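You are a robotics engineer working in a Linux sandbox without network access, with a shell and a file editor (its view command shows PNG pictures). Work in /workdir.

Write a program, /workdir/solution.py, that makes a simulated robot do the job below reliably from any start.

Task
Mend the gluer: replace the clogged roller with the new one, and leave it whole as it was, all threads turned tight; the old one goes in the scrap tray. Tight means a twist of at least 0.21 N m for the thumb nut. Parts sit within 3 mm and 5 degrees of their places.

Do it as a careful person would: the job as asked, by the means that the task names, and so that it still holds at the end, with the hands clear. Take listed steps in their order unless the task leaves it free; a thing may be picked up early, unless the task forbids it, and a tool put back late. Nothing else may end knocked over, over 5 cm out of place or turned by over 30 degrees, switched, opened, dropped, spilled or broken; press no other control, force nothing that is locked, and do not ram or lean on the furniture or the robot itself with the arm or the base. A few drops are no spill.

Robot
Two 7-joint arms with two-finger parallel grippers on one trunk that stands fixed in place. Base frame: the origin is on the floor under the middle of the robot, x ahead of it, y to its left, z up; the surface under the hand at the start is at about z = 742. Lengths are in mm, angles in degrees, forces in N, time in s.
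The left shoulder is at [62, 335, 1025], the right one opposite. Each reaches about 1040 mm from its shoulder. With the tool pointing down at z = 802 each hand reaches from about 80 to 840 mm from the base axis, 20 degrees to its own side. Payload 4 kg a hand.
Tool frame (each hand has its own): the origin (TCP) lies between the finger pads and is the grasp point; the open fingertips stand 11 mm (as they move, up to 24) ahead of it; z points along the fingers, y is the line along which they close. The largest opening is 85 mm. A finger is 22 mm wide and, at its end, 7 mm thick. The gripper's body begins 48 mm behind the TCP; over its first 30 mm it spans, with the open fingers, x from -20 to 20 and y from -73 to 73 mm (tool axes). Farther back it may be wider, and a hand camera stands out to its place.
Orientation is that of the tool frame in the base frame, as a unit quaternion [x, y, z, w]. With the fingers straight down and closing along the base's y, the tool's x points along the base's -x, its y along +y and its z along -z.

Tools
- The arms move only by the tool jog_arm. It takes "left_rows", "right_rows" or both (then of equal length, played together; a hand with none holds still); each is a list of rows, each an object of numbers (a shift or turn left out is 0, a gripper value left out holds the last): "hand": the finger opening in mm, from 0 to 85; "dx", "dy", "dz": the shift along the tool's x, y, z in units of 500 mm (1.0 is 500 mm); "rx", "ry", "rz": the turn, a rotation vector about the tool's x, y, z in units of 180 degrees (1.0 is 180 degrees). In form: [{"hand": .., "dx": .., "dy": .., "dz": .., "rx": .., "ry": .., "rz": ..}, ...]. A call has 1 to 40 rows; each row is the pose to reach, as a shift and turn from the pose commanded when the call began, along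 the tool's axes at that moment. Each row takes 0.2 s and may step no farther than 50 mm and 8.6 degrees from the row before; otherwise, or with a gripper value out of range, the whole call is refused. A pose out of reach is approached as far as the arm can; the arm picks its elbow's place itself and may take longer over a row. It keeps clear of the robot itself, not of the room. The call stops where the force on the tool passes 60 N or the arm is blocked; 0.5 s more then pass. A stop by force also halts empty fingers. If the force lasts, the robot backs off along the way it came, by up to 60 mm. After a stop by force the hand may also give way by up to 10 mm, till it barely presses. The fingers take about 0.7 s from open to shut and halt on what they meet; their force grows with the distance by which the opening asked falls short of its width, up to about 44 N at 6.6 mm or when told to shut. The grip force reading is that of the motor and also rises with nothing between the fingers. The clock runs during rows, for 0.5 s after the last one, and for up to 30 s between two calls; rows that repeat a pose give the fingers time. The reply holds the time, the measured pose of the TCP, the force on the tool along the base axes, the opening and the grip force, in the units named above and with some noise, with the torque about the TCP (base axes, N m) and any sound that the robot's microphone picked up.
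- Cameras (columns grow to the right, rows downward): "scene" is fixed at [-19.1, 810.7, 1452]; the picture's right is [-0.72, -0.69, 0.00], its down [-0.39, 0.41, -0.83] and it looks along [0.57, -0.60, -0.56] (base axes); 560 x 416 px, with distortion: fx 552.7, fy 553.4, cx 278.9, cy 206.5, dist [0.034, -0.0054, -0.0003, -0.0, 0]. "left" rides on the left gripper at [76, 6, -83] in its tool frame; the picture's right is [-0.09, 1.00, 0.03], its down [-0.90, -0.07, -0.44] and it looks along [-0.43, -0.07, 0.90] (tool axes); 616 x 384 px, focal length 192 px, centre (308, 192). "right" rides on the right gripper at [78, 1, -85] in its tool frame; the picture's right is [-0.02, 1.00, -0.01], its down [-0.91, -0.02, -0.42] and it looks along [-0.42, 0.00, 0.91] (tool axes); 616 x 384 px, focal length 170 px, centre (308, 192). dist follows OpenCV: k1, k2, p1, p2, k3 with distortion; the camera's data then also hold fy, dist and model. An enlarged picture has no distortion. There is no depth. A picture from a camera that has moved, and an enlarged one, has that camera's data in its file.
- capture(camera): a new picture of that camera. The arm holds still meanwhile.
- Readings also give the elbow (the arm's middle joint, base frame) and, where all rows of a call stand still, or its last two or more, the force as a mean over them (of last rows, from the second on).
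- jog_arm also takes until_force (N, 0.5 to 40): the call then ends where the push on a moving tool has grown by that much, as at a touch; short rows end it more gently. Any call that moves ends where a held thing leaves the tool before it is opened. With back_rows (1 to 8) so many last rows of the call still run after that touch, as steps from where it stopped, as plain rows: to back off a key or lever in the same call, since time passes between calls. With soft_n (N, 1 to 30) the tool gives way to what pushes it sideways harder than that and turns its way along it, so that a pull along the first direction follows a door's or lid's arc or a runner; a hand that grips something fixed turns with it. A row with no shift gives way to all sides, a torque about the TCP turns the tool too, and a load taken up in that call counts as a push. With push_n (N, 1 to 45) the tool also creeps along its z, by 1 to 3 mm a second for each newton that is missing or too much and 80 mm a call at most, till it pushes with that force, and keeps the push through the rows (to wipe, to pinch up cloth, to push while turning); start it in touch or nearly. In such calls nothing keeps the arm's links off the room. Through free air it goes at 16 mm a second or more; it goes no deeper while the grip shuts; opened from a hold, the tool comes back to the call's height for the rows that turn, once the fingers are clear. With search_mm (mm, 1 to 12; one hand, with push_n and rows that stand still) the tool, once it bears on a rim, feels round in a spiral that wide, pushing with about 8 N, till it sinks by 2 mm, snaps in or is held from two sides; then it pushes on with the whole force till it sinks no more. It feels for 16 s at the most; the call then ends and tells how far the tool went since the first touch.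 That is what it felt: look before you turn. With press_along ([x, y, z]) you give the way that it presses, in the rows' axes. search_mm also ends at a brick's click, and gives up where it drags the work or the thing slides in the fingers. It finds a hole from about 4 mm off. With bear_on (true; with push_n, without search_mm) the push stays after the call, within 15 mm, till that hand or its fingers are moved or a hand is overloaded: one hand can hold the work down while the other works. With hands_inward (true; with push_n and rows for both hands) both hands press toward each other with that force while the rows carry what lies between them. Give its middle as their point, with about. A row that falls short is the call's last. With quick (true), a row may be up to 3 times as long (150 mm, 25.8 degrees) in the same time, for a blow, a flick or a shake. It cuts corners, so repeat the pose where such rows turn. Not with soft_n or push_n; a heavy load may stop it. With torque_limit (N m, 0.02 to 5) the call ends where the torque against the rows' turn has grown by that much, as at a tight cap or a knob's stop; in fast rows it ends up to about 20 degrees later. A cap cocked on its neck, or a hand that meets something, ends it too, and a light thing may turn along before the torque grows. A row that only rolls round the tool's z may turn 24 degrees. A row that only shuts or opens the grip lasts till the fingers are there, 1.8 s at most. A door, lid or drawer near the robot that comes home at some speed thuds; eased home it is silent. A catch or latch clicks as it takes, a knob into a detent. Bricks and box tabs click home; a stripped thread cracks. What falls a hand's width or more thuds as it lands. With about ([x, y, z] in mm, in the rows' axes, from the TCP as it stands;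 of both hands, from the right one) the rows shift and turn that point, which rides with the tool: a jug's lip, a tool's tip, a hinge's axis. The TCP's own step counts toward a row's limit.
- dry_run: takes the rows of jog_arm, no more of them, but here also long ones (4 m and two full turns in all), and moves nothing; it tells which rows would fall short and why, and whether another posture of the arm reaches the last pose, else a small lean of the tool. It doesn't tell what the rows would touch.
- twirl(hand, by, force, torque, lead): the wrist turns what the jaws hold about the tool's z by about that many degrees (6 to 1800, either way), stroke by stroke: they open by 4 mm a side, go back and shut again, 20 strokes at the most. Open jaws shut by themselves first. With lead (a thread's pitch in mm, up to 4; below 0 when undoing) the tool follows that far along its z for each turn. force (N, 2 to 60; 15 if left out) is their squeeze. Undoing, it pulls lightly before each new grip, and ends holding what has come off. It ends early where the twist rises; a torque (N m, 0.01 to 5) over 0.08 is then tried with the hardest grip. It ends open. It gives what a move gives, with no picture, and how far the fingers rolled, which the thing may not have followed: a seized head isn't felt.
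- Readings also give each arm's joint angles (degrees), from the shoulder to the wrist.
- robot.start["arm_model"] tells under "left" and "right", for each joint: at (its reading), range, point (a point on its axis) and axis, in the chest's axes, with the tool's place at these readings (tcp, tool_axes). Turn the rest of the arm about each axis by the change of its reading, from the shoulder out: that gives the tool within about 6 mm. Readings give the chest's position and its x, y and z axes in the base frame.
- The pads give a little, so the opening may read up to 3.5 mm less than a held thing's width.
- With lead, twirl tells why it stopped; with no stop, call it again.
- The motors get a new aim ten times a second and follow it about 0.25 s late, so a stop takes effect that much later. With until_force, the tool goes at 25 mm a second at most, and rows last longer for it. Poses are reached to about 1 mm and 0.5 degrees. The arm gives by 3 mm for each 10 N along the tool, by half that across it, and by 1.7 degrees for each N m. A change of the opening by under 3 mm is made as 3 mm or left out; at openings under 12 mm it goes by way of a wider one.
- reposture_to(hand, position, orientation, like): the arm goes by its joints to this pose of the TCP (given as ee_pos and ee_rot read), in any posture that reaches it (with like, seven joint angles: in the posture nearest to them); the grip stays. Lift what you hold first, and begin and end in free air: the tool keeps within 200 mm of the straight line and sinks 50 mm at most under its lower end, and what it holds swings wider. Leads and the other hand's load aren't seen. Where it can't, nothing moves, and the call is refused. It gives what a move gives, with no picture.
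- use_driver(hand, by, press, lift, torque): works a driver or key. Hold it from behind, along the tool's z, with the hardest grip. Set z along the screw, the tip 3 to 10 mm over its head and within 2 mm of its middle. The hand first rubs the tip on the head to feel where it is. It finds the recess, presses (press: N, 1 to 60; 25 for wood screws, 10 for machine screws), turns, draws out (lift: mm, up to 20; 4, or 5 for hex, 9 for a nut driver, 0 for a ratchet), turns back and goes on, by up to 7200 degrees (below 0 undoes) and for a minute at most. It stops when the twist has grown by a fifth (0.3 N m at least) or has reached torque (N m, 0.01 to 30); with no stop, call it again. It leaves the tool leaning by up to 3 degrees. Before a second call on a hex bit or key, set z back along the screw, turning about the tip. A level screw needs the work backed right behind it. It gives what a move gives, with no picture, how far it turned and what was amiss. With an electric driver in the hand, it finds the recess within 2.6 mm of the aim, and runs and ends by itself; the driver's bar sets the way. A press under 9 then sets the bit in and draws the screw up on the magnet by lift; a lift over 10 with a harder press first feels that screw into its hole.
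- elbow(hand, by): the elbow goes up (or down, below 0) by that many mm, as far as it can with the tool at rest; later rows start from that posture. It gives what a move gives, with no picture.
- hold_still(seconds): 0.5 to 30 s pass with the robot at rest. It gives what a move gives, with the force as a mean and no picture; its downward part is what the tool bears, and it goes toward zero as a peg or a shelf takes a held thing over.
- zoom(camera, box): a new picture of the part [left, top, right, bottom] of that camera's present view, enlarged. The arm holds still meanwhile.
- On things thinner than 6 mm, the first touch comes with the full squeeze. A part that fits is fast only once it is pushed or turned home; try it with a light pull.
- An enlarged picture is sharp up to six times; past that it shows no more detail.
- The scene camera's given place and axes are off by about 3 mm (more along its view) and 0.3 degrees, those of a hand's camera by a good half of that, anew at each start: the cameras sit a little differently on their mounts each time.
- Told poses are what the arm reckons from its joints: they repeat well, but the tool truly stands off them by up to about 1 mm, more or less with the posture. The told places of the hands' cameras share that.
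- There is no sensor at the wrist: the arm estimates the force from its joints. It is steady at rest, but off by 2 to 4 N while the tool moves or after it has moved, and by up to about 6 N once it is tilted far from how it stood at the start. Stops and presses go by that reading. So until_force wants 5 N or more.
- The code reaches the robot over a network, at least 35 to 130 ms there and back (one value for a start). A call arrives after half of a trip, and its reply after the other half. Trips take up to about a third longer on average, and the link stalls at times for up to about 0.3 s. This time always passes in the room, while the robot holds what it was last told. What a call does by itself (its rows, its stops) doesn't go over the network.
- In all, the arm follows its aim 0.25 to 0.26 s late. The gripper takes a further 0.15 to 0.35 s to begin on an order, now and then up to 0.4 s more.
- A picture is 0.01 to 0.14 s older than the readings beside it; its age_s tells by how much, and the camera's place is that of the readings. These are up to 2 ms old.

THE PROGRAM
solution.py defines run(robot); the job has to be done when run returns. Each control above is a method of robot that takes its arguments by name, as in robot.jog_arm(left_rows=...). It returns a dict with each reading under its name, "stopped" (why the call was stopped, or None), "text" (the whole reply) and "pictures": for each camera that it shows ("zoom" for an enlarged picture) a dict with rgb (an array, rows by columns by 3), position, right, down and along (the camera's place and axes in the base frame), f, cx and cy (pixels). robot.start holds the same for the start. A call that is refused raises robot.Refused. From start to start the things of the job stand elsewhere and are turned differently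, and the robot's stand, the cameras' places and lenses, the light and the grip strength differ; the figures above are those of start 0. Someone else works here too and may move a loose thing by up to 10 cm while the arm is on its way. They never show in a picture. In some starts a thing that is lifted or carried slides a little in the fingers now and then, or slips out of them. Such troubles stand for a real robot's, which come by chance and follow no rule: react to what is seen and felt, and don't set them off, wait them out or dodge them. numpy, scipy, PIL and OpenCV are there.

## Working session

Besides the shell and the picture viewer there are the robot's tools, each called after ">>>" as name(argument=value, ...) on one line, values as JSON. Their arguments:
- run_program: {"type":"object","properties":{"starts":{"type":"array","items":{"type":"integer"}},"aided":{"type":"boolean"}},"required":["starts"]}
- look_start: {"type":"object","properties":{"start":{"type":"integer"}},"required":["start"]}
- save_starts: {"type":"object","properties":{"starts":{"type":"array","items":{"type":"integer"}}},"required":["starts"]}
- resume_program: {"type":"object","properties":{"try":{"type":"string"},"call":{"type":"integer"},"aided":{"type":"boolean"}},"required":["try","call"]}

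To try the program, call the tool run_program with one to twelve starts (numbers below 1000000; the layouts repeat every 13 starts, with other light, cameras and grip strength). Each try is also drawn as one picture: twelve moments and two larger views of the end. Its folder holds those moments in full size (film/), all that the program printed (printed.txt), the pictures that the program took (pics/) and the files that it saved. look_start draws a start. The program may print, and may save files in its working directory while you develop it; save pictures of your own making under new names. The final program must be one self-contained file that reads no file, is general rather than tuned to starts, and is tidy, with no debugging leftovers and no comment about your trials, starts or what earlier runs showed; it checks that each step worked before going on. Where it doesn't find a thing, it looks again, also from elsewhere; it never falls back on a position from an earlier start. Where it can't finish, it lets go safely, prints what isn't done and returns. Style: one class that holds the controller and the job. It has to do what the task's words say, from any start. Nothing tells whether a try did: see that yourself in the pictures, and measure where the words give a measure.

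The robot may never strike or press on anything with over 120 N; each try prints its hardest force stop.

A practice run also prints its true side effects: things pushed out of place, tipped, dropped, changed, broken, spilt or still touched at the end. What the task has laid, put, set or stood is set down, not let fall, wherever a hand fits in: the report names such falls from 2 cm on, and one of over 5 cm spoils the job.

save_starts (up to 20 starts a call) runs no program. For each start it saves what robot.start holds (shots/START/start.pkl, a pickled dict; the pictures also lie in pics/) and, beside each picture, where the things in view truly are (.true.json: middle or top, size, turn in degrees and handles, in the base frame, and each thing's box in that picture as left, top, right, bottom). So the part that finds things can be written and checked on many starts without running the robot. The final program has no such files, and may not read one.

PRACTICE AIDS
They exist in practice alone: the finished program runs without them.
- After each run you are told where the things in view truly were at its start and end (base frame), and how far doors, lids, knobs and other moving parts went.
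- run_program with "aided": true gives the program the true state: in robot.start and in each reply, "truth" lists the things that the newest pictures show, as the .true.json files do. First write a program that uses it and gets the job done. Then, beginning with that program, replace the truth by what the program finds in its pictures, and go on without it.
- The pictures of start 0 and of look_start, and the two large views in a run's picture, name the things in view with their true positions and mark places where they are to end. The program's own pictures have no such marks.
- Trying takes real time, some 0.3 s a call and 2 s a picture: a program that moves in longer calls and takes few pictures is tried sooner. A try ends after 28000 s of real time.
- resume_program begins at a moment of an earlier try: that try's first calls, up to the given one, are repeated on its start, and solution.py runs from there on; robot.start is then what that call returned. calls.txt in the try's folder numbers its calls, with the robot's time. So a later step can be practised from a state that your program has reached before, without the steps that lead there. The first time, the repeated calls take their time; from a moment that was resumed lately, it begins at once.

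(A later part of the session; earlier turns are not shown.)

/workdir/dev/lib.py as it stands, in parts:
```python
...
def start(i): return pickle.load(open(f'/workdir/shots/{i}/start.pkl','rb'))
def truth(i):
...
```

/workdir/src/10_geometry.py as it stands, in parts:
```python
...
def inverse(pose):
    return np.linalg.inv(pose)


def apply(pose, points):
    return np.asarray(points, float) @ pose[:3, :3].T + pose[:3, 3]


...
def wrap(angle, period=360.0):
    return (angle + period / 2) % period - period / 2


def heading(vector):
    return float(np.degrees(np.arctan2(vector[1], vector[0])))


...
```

View /workdir/v/a.png

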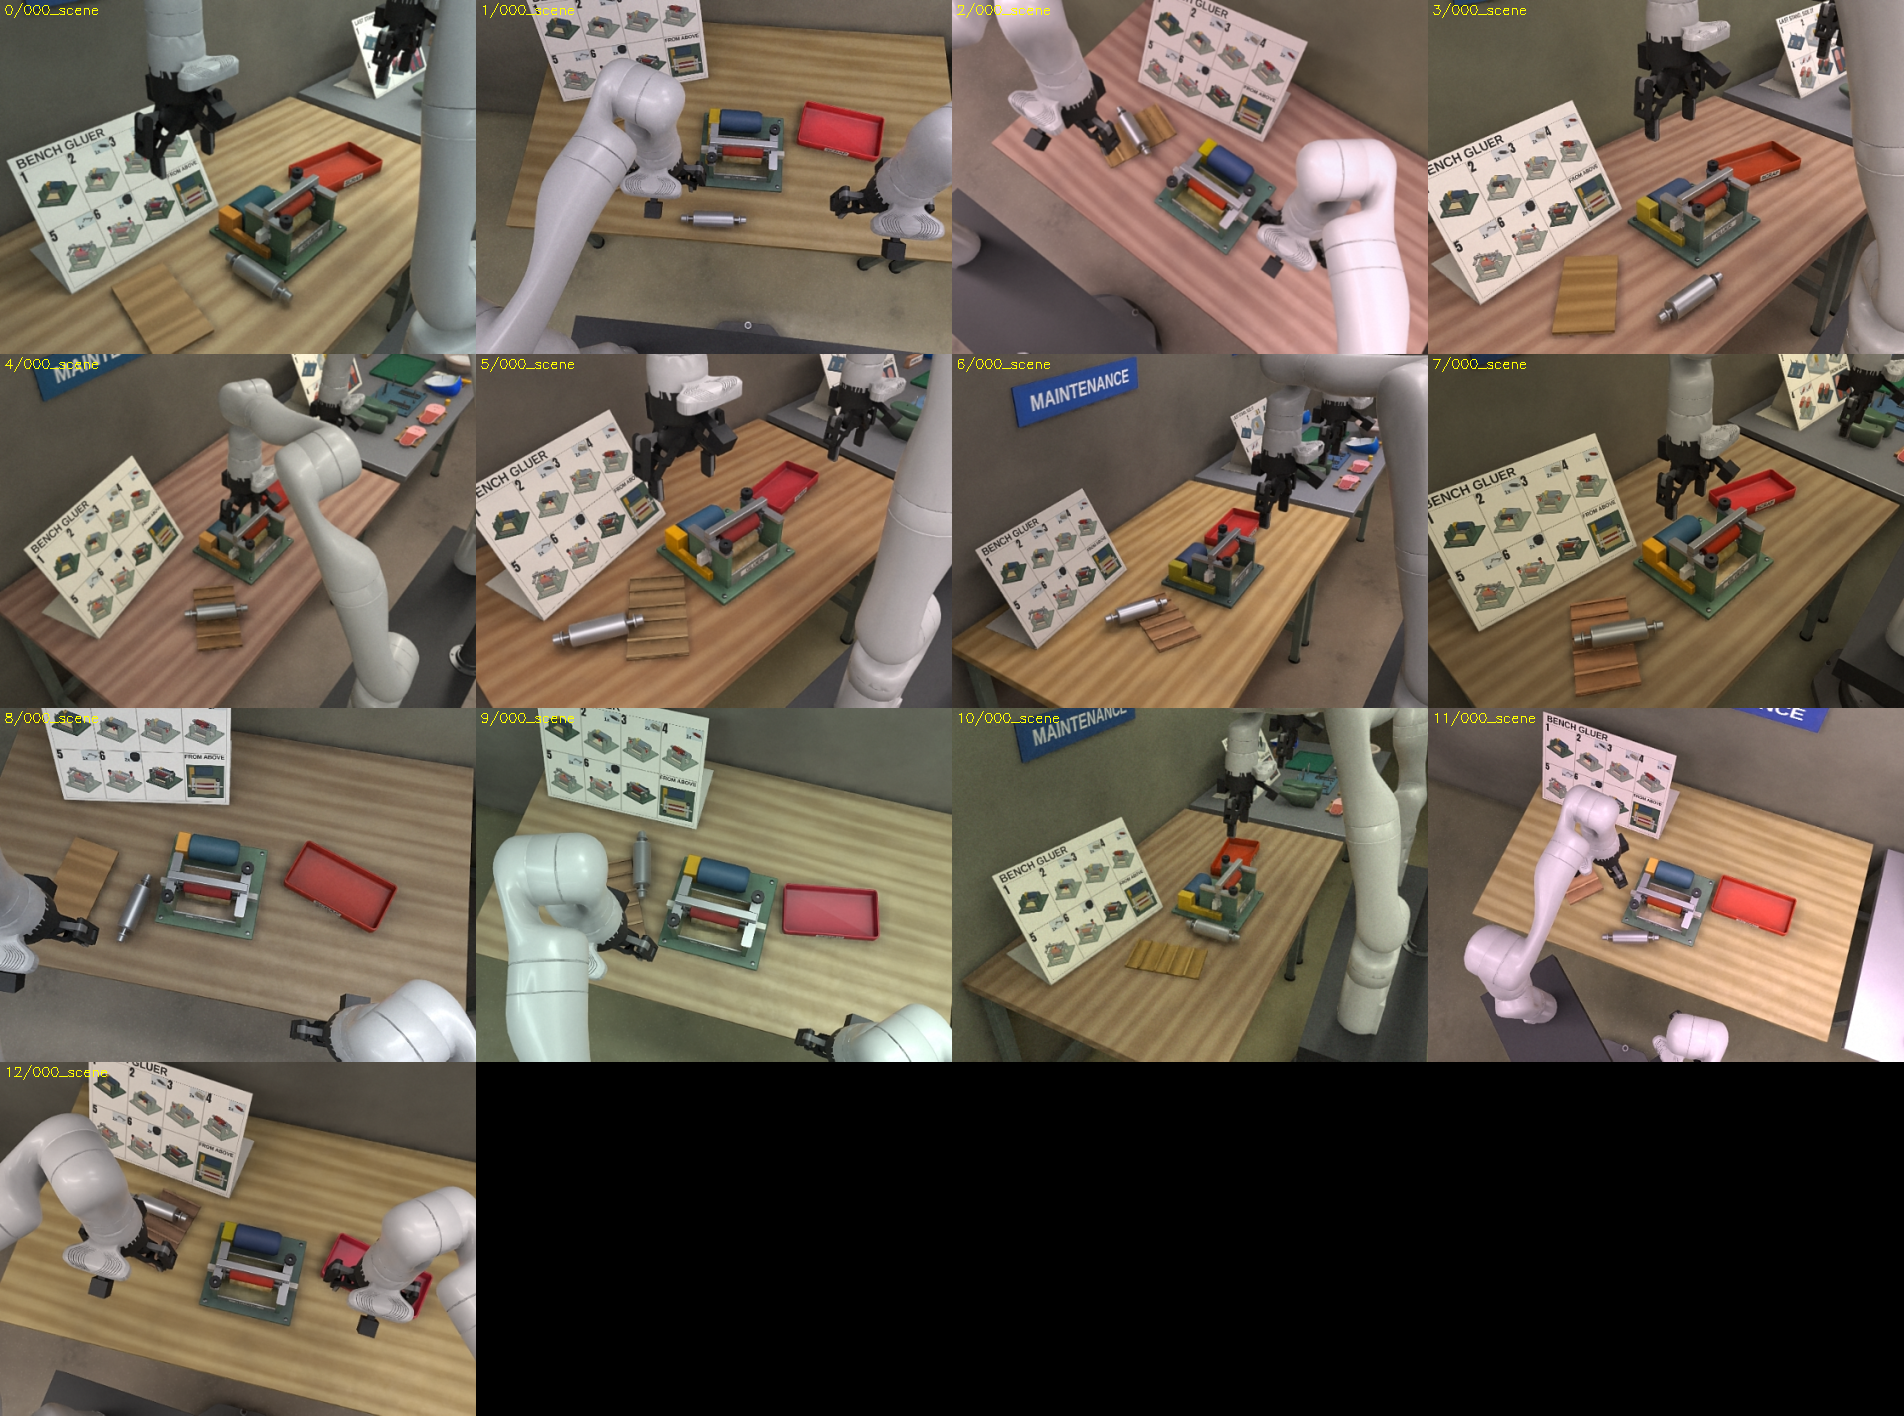

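View /workdir/v/b.png

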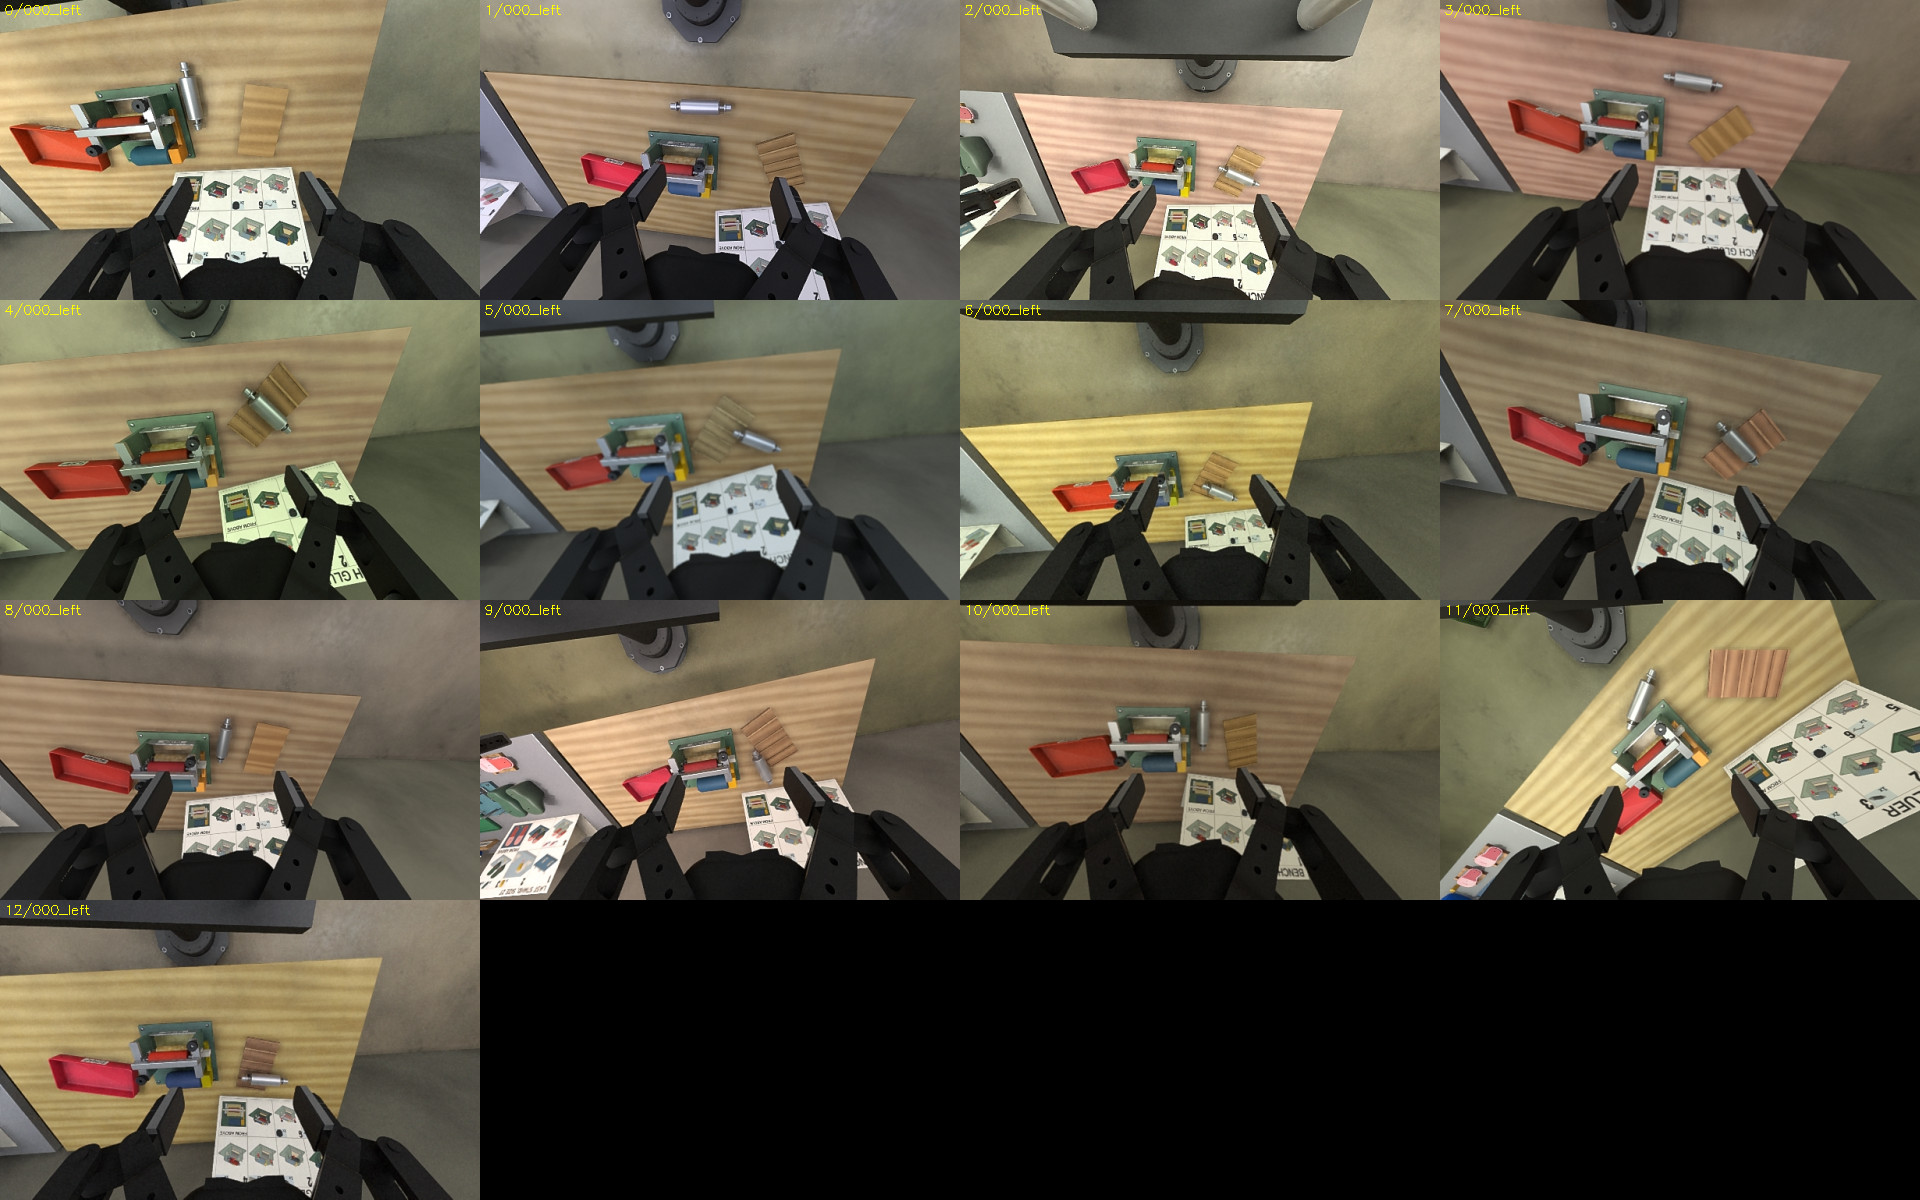

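View /workdir/v/c.png

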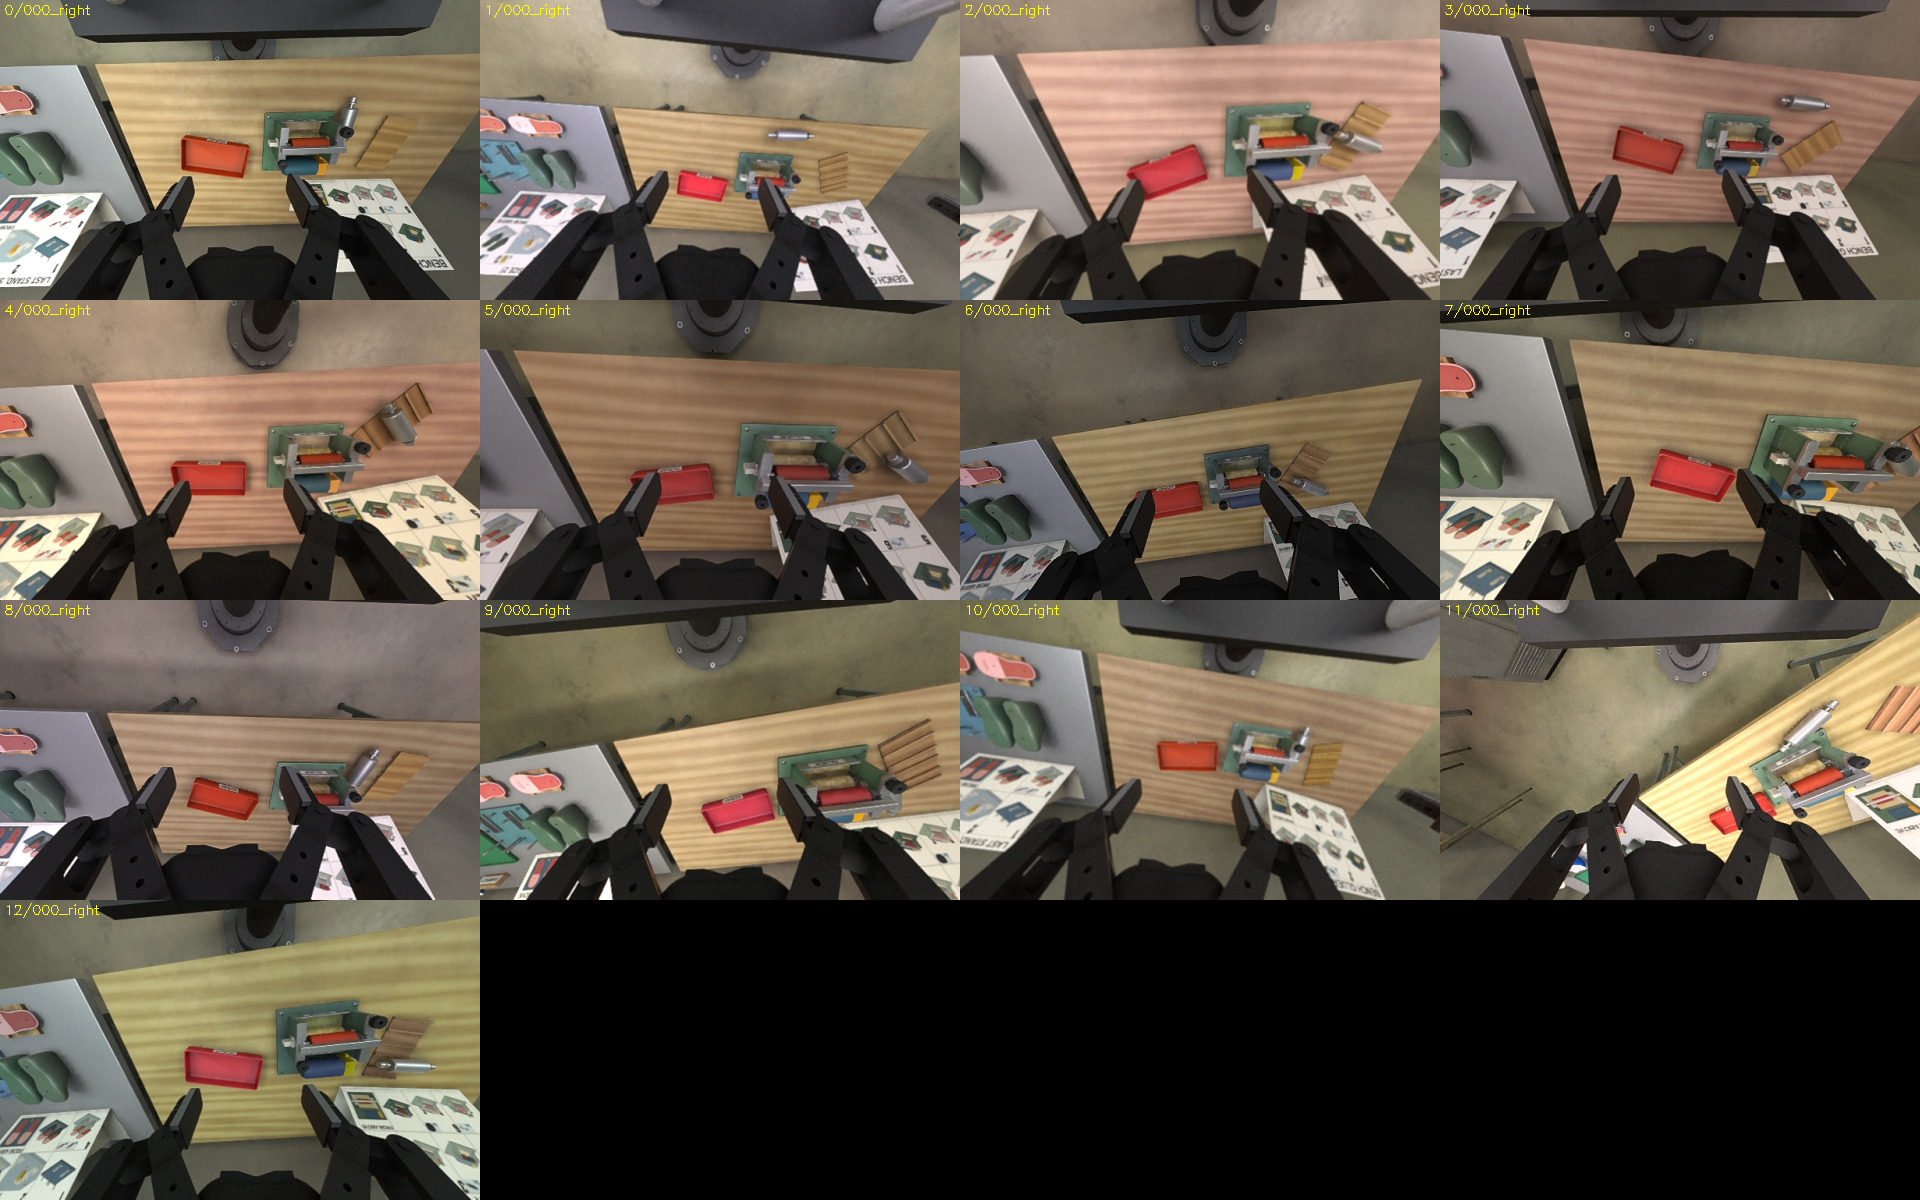

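```bash
cd /workdir && cat dev/e7.py; cut -c1-150 runs/008_start0/printed.txt | head -70; python - <<'E'
exec(open('dev/lib.py').read())
s=start(0); print(s['arm_model']['left'] if not isinstance(s['arm_model'],str) else s['arm_model'])
for i in range(13):
    T,G,sc=truth(i); 
    print(i,G[:3,3],round(sc,3),[(n[:8],apply(inverse(G),t['centre']).round().tolist(),round(wrap(t['yaw']-heading(G[:3,0]),180)),*( [t['size']] if 'leaf' in n else [])) for n,t in T.items() if any(k in n for k in('leaf','new','tray','cradle'))])
E
```

```text
import time
def run(robot):
    b = B(robot)
    h='left'
    def nut():
        b.cap('scene'); print([(t['centre'],t['yaw'],t['tilt'],t['foot_top_z']) for t in b.things('thumb nut') if t['centre'][1]>200], b.st['left_joint angles'])
    def roll(by,step=22,dz=0,hold=0,**kw):
        n=int(np.ceil(abs(by)/step))
        rows=[{'rz':by*i/n/180,'dz':dz*i/n/500} for i in range(1,n+1)]
        rows+= [rows[-1]]*hold
        rep=b.note(robot.jog_arm(left_rows=rows,**kw))
        p,R=b.pose(h)
        print('roll',by,np.round(p,1),'yaw',round(np.degrees(np.arctan2(-R[1,0],-R[0,0])),1),rep['left_force'],rep['left_moment'],rep['left_grip_width'],rep['left_grasp_force'],rep['stopped'],rep['clock'],rep.get('sound'), rep['left_joint angles'][2::4])
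        if rep['stopped']: b.cmd[h]=b.pose(h)
        else: b.cmd[h]=(b.cmd[h][0]+b.cmd[h][1][:,2]*dz,b.cmd[h][1]@Rz(by))
        return rep
    roll(-270)
    nut()
    b.grip(h,0)
    roll(240,dz=240/360*1.25,torque_limit=0.15)
    nut()
    b.grip(h,38)
    roll(-240)
    b.grip(h,0)
    roll(120,dz=0.4,torque_limit=0.25)
    nut()
    for i in range(30):
        rep=roll(5,step=5,hold=2)
        if rep['left_moment'][2]>0.9: break
        if i%5==4: nut()
    nut()
    print(rep['text'])
    for i in range(12):
        rep=roll(-3,step=3,hold=2)
    nut()
roll -270 [405.9 230.2 880.6] yaw -160.0 [1.4, 1.3, -0.2] [-0.1, 0.3, 0.24] 40.5 0.1 None 319.3 None [44.9, -10.6]
[([405.0, 231.0, 861.0], -160.0, 0, [852.0, 871.0])] [49.3, 24.4, 44.9, 117.5, -23.5, 47.5, -10.6]
left move [405.8 230.9 880.3] err [-0.1  0.8  0.5] [-0.44  0.34  0.25] F [-0.2, 2.7, 0.3] [0.12, 0.19, 0.22] w 26.7 43.6 stop None t 320.5
roll 240 [405.7 231.  879.9] yaw -40.4 [-4.2, 5.2, 2.3] [-0.29, -0.01, 0.02] 26.7 43.7 None 324.1 None [-96.5, 137.2]
[([405.0, 231.0, 861.0], -40.0, 0, [851.0, 870.0])] [-32.3, 64.4, -96.5, 115.2, 64.1, 85.0, 137.2]
left move [405.8 230.9 879.5] err [-0.1   0.09  0.43] [-0.2  -0.21 -0.29] F [0.4, 2.4, 2.5] [-0.42, 0.01, 0.0] w 38.4 0.1 stop None t 326.2
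roll -240 [406.1 229.6 879.5] yaw -160.2 [0.5, 0.8, -0.6] [-0.21, 0.33, 0.1] 38.4 0.1 None 329.8 None [79.7, 14.9]
left move [405.8 230.9 879.5] err [-0.2   0.79 -0.07] [-0.15  0.04  0.13] F [-0.2, 3.2, 0.6] [-0.17, 0.3, 0.09] w 26.7 43.2 stop None t 331.0
roll 120 [405.5 231.  878.9] yaw 79.5 [-2.2, 0.4, 0.4] [-0.03, -0.13, 0.18] 26.7 44.3 None 332.9 None [-7.5, 80.2]
[([405.0, 231.0, 860.0], -160.0, 0, [851.0, 870.0])] [10.2, 20.7, -7.5, 116.8, 4.4, 42.7, 80.2]
roll 5 [405.6 231.1 878.9] yaw 74.4 [-1.4, 1.7, 0.6] [-0.16, -0.01, 0.41] 26.7 43.7 None 334.1 None [-8.9, 84.8]
roll 5 [405.6 231.1 878.8] yaw 69.5 [-1.3, 1.2, 1.3] [-0.02, 0.06, 0.18] 26.7 43.7 None 335.3 None [-10.2, 89.0]
roll 5 [405.5 231.1 878.8] yaw 64.6 [0.0, 1.8, -0.5] [-0.27, 0.32, 0.23] 26.7 44.5 None 336.5 None [-11.5, 93.2]
roll 5 [405.5 231.1 878.8] yaw 59.7 [-1.7, 1.1, 0.6] [-0.08, 0.09, 0.21] 26.7 43.4 None 337.7 None [-12.7, 97.2]
roll 5 [405.5 231.1 878.8] yaw 54.8 [-0.8, 1.5, -0.4] [-0.09, 0.22, 0.19] 26.7 43.8 None 338.8 None [-14.1, 101.5]
[([405.0, 231.0, 860.0], 175.0, 0, [851.0, 870.0])] [4.9, 21.3, -14.1, 116.5, 7.6, 43.1, 101.5]
roll 5 [405.5 231.1 878.8] yaw 49.5 [0.9, 2.6, 0.1] [-0.22, 0.42, 0.26] 26.7 43.4 None 340.1 None [-15.5, 106.0]
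roll 5 [405.5 231.1 878.8] yaw 44.4 [-1.9, 1.8, 0.6] [-0.16, 0.03, 0.21] 26.7 43.4 None 341.2 None [-16.9, 110.3]
roll 5 [405.5 231.1 878.7] yaw 39.7 [-1.0, 1.7, 0.1] [-0.18, 0.27, 0.39] 26.7 43.4 None 342.4 None [-18.2, 114.3]
roll 5 [405.5 231.1 878.7] yaw 34.9 [-1.4, 1.0, 0.6] [-0.03, 0.28, 0.25] 26.7 44.0 None 343.6 None [-19.5, 118.3]
roll 5 [405.5 231.1 878.7] yaw 29.5 [-0.2, 0.7, 1.6] [0.01, 0.39, 0.23] 26.7 43.5 None 344.8 None [-21.0, 122.8]
[([405.0, 231.0, 860.0], 150.0, 0, [851.0, 869.0])] [-0.3, 22.1, -21.0, 116.4, 11.5, 43.5, 122.8]
roll 5 [405.5 231.1 878.7] yaw 24.7 [0.1, 0.8, -0.8] [-0.04, 0.39, 0.28] 26.7 43.9 None 346.0 None [-22.3, 126.9]
roll 5 [405.5 231.1 878.7] yaw 19.8 [-3.2, 0.9, 1.3] [0.16, 0.08, 0.06] 26.7 43.8 None 347.1 None [-23.6, 131.1]
roll 5 [405.6 231.  878.7] yaw 14.7 [-1.0, 1.4, 0.1] [-0.03, 0.21, 0.15] 26.7 43.5 None 348.3 None [-24.9, 135.2]
roll 5 [405.6 231.  878.6] yaw 9.8 [-4.0, 2.2, 0.1] [-0.12, -0.02, 0.32] 26.7 43.6 None 349.4 None [-26.3, 139.4]
roll 5 [405.6 231.  878.6] yaw 4.9 [-1.4, 3.2, 0.3] [-0.52, 0.53, -0.01] 26.7 43.4 None 350.6 None [-27.7, 143.3]
[([405.0, 231.0, 860.0], 126.0, 0, [850.0, 869.0])] [-5.2, 23.4, -27.7, 115.9, 15.5, 44.6, 143.3]
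roll 5 [405.7 231.  878.6] yaw 0.2 [-0.9, 1.7, -0.1] [0.09, 0.38, 0.16] 26.7 44.1 None 351.8 None [-29.0, 147.3]
roll 5 [406.7 231.3 878.5] yaw -5.3 [1.8, 2.0, 1.1] [-0.23, 0.27, 0.17] 26.7 44.4 None 353.0 None [-30.5, 151.7]
roll 5 [405.6 231.1 878.6] yaw -10.2 [0.4, 3.3, 0.6] [-0.28, 0.19, 0.02] 26.5 43.4 None 354.1 None [-31.9, 155.6]
roll 5 [406.  231.1 878.6] yaw -15.1 [-1.0, 5.1, -0.2] [-0.62, 0.32, 0.25] 26.0 44.1 None 355.3 None [-33.4, 160.0]
roll 5 [406.  231.1 878.6] yaw -19.9 [0.8, 1.2, -0.7] [0.06, 0.16, 0.26] 26.0 44.0 None 356.4 None [-34.9, 164.0]
[([405.0, 231.0, 860.0], 116.0, 0, [850.0, 869.0])] [-10.6, 24.9, -34.9, 115.7, 19.6, 45.4, 164.0]
roll 5 [406.  231.1 878.6] yaw -24.7 [1.2, -0.9, 0.8] [-0.08, 0.42, 0.27] 26.0 44.3 None 357.6 None [-38.2, 166.5]
roll 5 [406.  231.  878.6] yaw -29.5 [0.5, -1.1, 0.4] [0.27, 0.07, 0.29] 26.5 44.3 None 358.8 None [-43.2, 167.9]
roll 5 [405.9 231.  878.6] yaw -34.4 [1.3, 0.0, 0.6] [-0.05, 0.61, 0.28] 26.5 44.0 None 360.0 None [-48.2, 169.0]
roll 5 [405.9 231.  878.6] yaw -39.6 [-0.5, 2.3, 2.6] [-0.01, 0.28, 0.55] 26.7 43.5 None 361.1 None [-53.1, 170.3]
roll 5 [406.1 230.8 878.7] yaw -44.7 [0.1, 0.0, 1.1] [0.15, 0.06, 0.27] 26.7 44.3 None 362.3 None [-57.6, 172.1]
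[([405.0, 231.0, 860.0], 105.0, 0, [850.0, 869.0])] [-24.5, 33.0, -57.6, 115.3, 35.9, 51.9, 172.1]
roll 5 [406.  230.7 878.8] yaw -50.2 [-0.5, 0.9, -1.1] [-0.04, -0.19, 0.07] 26.7 43.5 None 363.5 None [-62.7, 173.4]
roll 5 [405.9 230.8 878.9] yaw -55.3 [-0.1, -0.9, -0.4] [0.0, -0.18, 0.05] 26.5 43.6 None 364.6 None [-66.7, 175.3]
roll 5 [405.7 231.  879. ] yaw -59.7 [-0.3, -1.5, 0.5] [0.19, -0.06, 0.36] 26.0 43.9 None 365.8 None [-72.8, 174.7]
roll 5 [405.7 231.  879. ] yaw -64.4 [-0.9, 0.3, 0.3] [-0.2, -0.23, 0.69] 26.5 43.3 None 366.9 None [-78.9, 174.4]
roll 5 [405.8 230.8 879. ] yaw -69.9 [1.6, -0.1, 0.4] [-0.2, 0.61, 0.61] 26.7 43.3 None 368.1 None [-85.3, 174.9]
[([405.0, 231.0, 860.0], 104.0, 0, [850.0, 869.0])] [-33.0, 53.3, -85.3, 115.0, 57.0, 72.1, 174.9]
[([405.0, 231.0, 860.0], 104.0, 0, [850.0, 869.0])] [-33.0, 53.3, -85.3, 115.0, 57.0, 72.1, 174.9]
clock: 368.1
left_ee_pos: [405.8, 230.8, 879.0]
left_ee_rot: [0.573, 0.82, 0.0, -0.003]
left_force: [1.6, -0.1, 0.4]
left_mean force: [-0.56, 0.46, 0.36]
left_moment: [-0.2, 0.61, 0.61]
left_grip_width: 26.7
left_grasp_force: 43.3
left_joint angles: [-33.0, 53.3, -85.3, 115.0, 57.0, 72.1, 174.9]
left_elbow: [334.1, 521.1, 1281.0]
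right_ee_pos: [373.8, -299.2, 1100.1]
right_ee_rot: [0.0, 1.0, 0.0, -0.001]
right_force: [0.3, -0.4, -0.9]
right_mean force: [0.26, -0.39, -0.88]
right_moment: [0.17, -0.17, 0.04]
right_grip_width: 85.3
right_grasp_force: 0.1
right_joint angles: [14.8, 0.2, 9.5, 96.4, 0.0, 83.5, 174.7]
right_elbow: [63.9, -335.0, 1446.0]
left joints allow a turn about the tool's z of: [10.0, -360.0]
chest position: [0.1, 0.1, 1024.8]
chest axes: [[1.0, 0.0, 0.0], [0.0, 1.0, 0.0], [0.0, 0.0, 1.0]]
roll -3 [405.8 230.8 879. ] yaw -67.4 [1.3, -0.5, -1.8] [-0.15, 0.05, 0.24] 26.5 43.6 None 369.4 None [-86.2, 171.6]
{'at': [25.24, 16.37, 56.02, 86.53, -13.48, 84.27, -148.89], 'range': [[-175.0, 175.0], [-126.0, 126.0], [-175.0, 175.0], [2.0, 145.0], [-175.0, 175.0], [-117.0, 117.0], [-175.0, 175.0]], 'point': [[60.0, 330.0, -128.4], [62.3, 334.9, 0.0], [118.7, 315.3, 201.8], [175.4, 284.7, 402.2], [356.1, 386.2, 380.1], [446.5, 440.5, 369.6], [446.6, 440.6, 202.1]], 'axis': [[0.0, 0.0, -1.0], [0.4264, 0.9045, 0.0], [0.255, -0.1202, 0.9594], [-0.4813, 0.8448, 0.2338], [0.8525, 0.5132, -0.0991], [-0.5156, 0.8569, 0.0018], [-0.0004, 0.0019, -1.0]], 'slides': [False, False, False, False, False, False, False], 'tcp': [446.5, 440.9, 60.1], 'tool_axes': [[-1.0, 0.0014, 0.0004], [0.0014, 1.0, 0.0019], [-0.0004, 0.0019, -1.0]]}
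0 [451.   155.   742.34] 0.999 [('new roll', [-149.0, -40.0, 21.0], -90), ('roller c', [-327.0, 47.0, 6.0], -11), ('scrap tr', [288.0, 71.0, 19.0], -11), ('leaflet', [-225.0, 288.0, 124.0], -1, [393.0, 180.0, 248.0])]
1 [602.    96.   746.31] 1.008 [('new roll', [-62.0, -174.0, 21.0], 3), ('roller c', [-325.0, 2.0, 6.0], 26), ('scrap tr', [270.0, 110.0, 18.0], -10)]
2 [ 527.   -100.    732.21] 1.052 [('new roll', [-294.0, 40.0, 28.0], -21), ('scrap tr', [300.0, 111.0, 19.0], 19), ('roller c', [-294.0, 40.0, 6.0], -21)]
3 [503.   114.   742.35] 0.99 [('new roll', [-191.0, -135.0, 21.0], -2), ('roller c', [-314.0, 26.0, 6.0], -42), ('scrap tr', [292.0, 71.0, 17.0], -15), ('leaflet', [-292.0, 258.0, 125.0], 6, [395.0, 181.0, 249.0])]
4 [599.   37.  730.3] 1.016 [('new roll', [-260.0, -70.0, 28.0], -45), ('roller c', [-260.0, -70.0, 6.0], -45), ('scrap tr', [313.0, 84.0, 20.0], -4), ('leaflet', [-310.0, 261.0, 135.0], 11, [424.0, 194.0, 268.0])]
5 [502.   214.   747.43] 1.102 [('new roll', [-369.0, 26.0, 26.0], -28), ('scrap tr', [305.0, 109.0, 16.0], 9), ('roller c', [-246.0, -8.0, 6.0], -37), ('leaflet', [-251.0, 295.0, 137.0], 15, [435.0, 199.0, 275.0])]
6 [651.   -22.   749.91] 1.037 [('new roll', [-278.0, 118.0, 27.0], -33), ('roller c', [-254.0, 54.0, 5.0], -31)]
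7 [510.   411.   740.32] 1.146 [('new roll', [-304.0, 11.0, 31.0], -34), ('scrap tr', [310.0, 112.0, 19.0], -16), ('roller c', [-333.0, 33.0, 7.0], -34), ('leaflet', [-282.0, 324.0, 138.0], -6, [434.0, 199.0, 274.0])]
8 [655.   231.   744.95] 1.019 [('new roll', [-167.0, -59.0, 21.0], 81), ('roller c', [-316.0, -18.0, 6.0], -10)]
9 [596.   359.   731.36] 1.128 [('new roll', [-227.0, 103.0, 24.0], -72)]
10 [492.    38.   739.35] 0.99 [('new roll', [-153.0, -18.0, 20.0], -89), ('roller c', [-297.0, 50.0, 5.0], 13), ('scrap tr', [267.0, 83.0, 18.0], 8)]
11 [548.   393.   744.13] 1.087 [('new roll', [-73.0, -127.0, 23.0], 20), ('roller c', [-345.0, 27.0, 6.0], 48)]
12 [490.    87.   749.71] 0.978 [('new roll', [-274.0, 136.0, 26.0], -10), ('scrap tr', [289.0, 84.0, 18.0], -14), ('roller c', [-249.0, 91.0, 5.0], -14), ('leaflet', [-292.0, 333.0, 128.0], -8, [404.0, 185.0, 255.0])]
```

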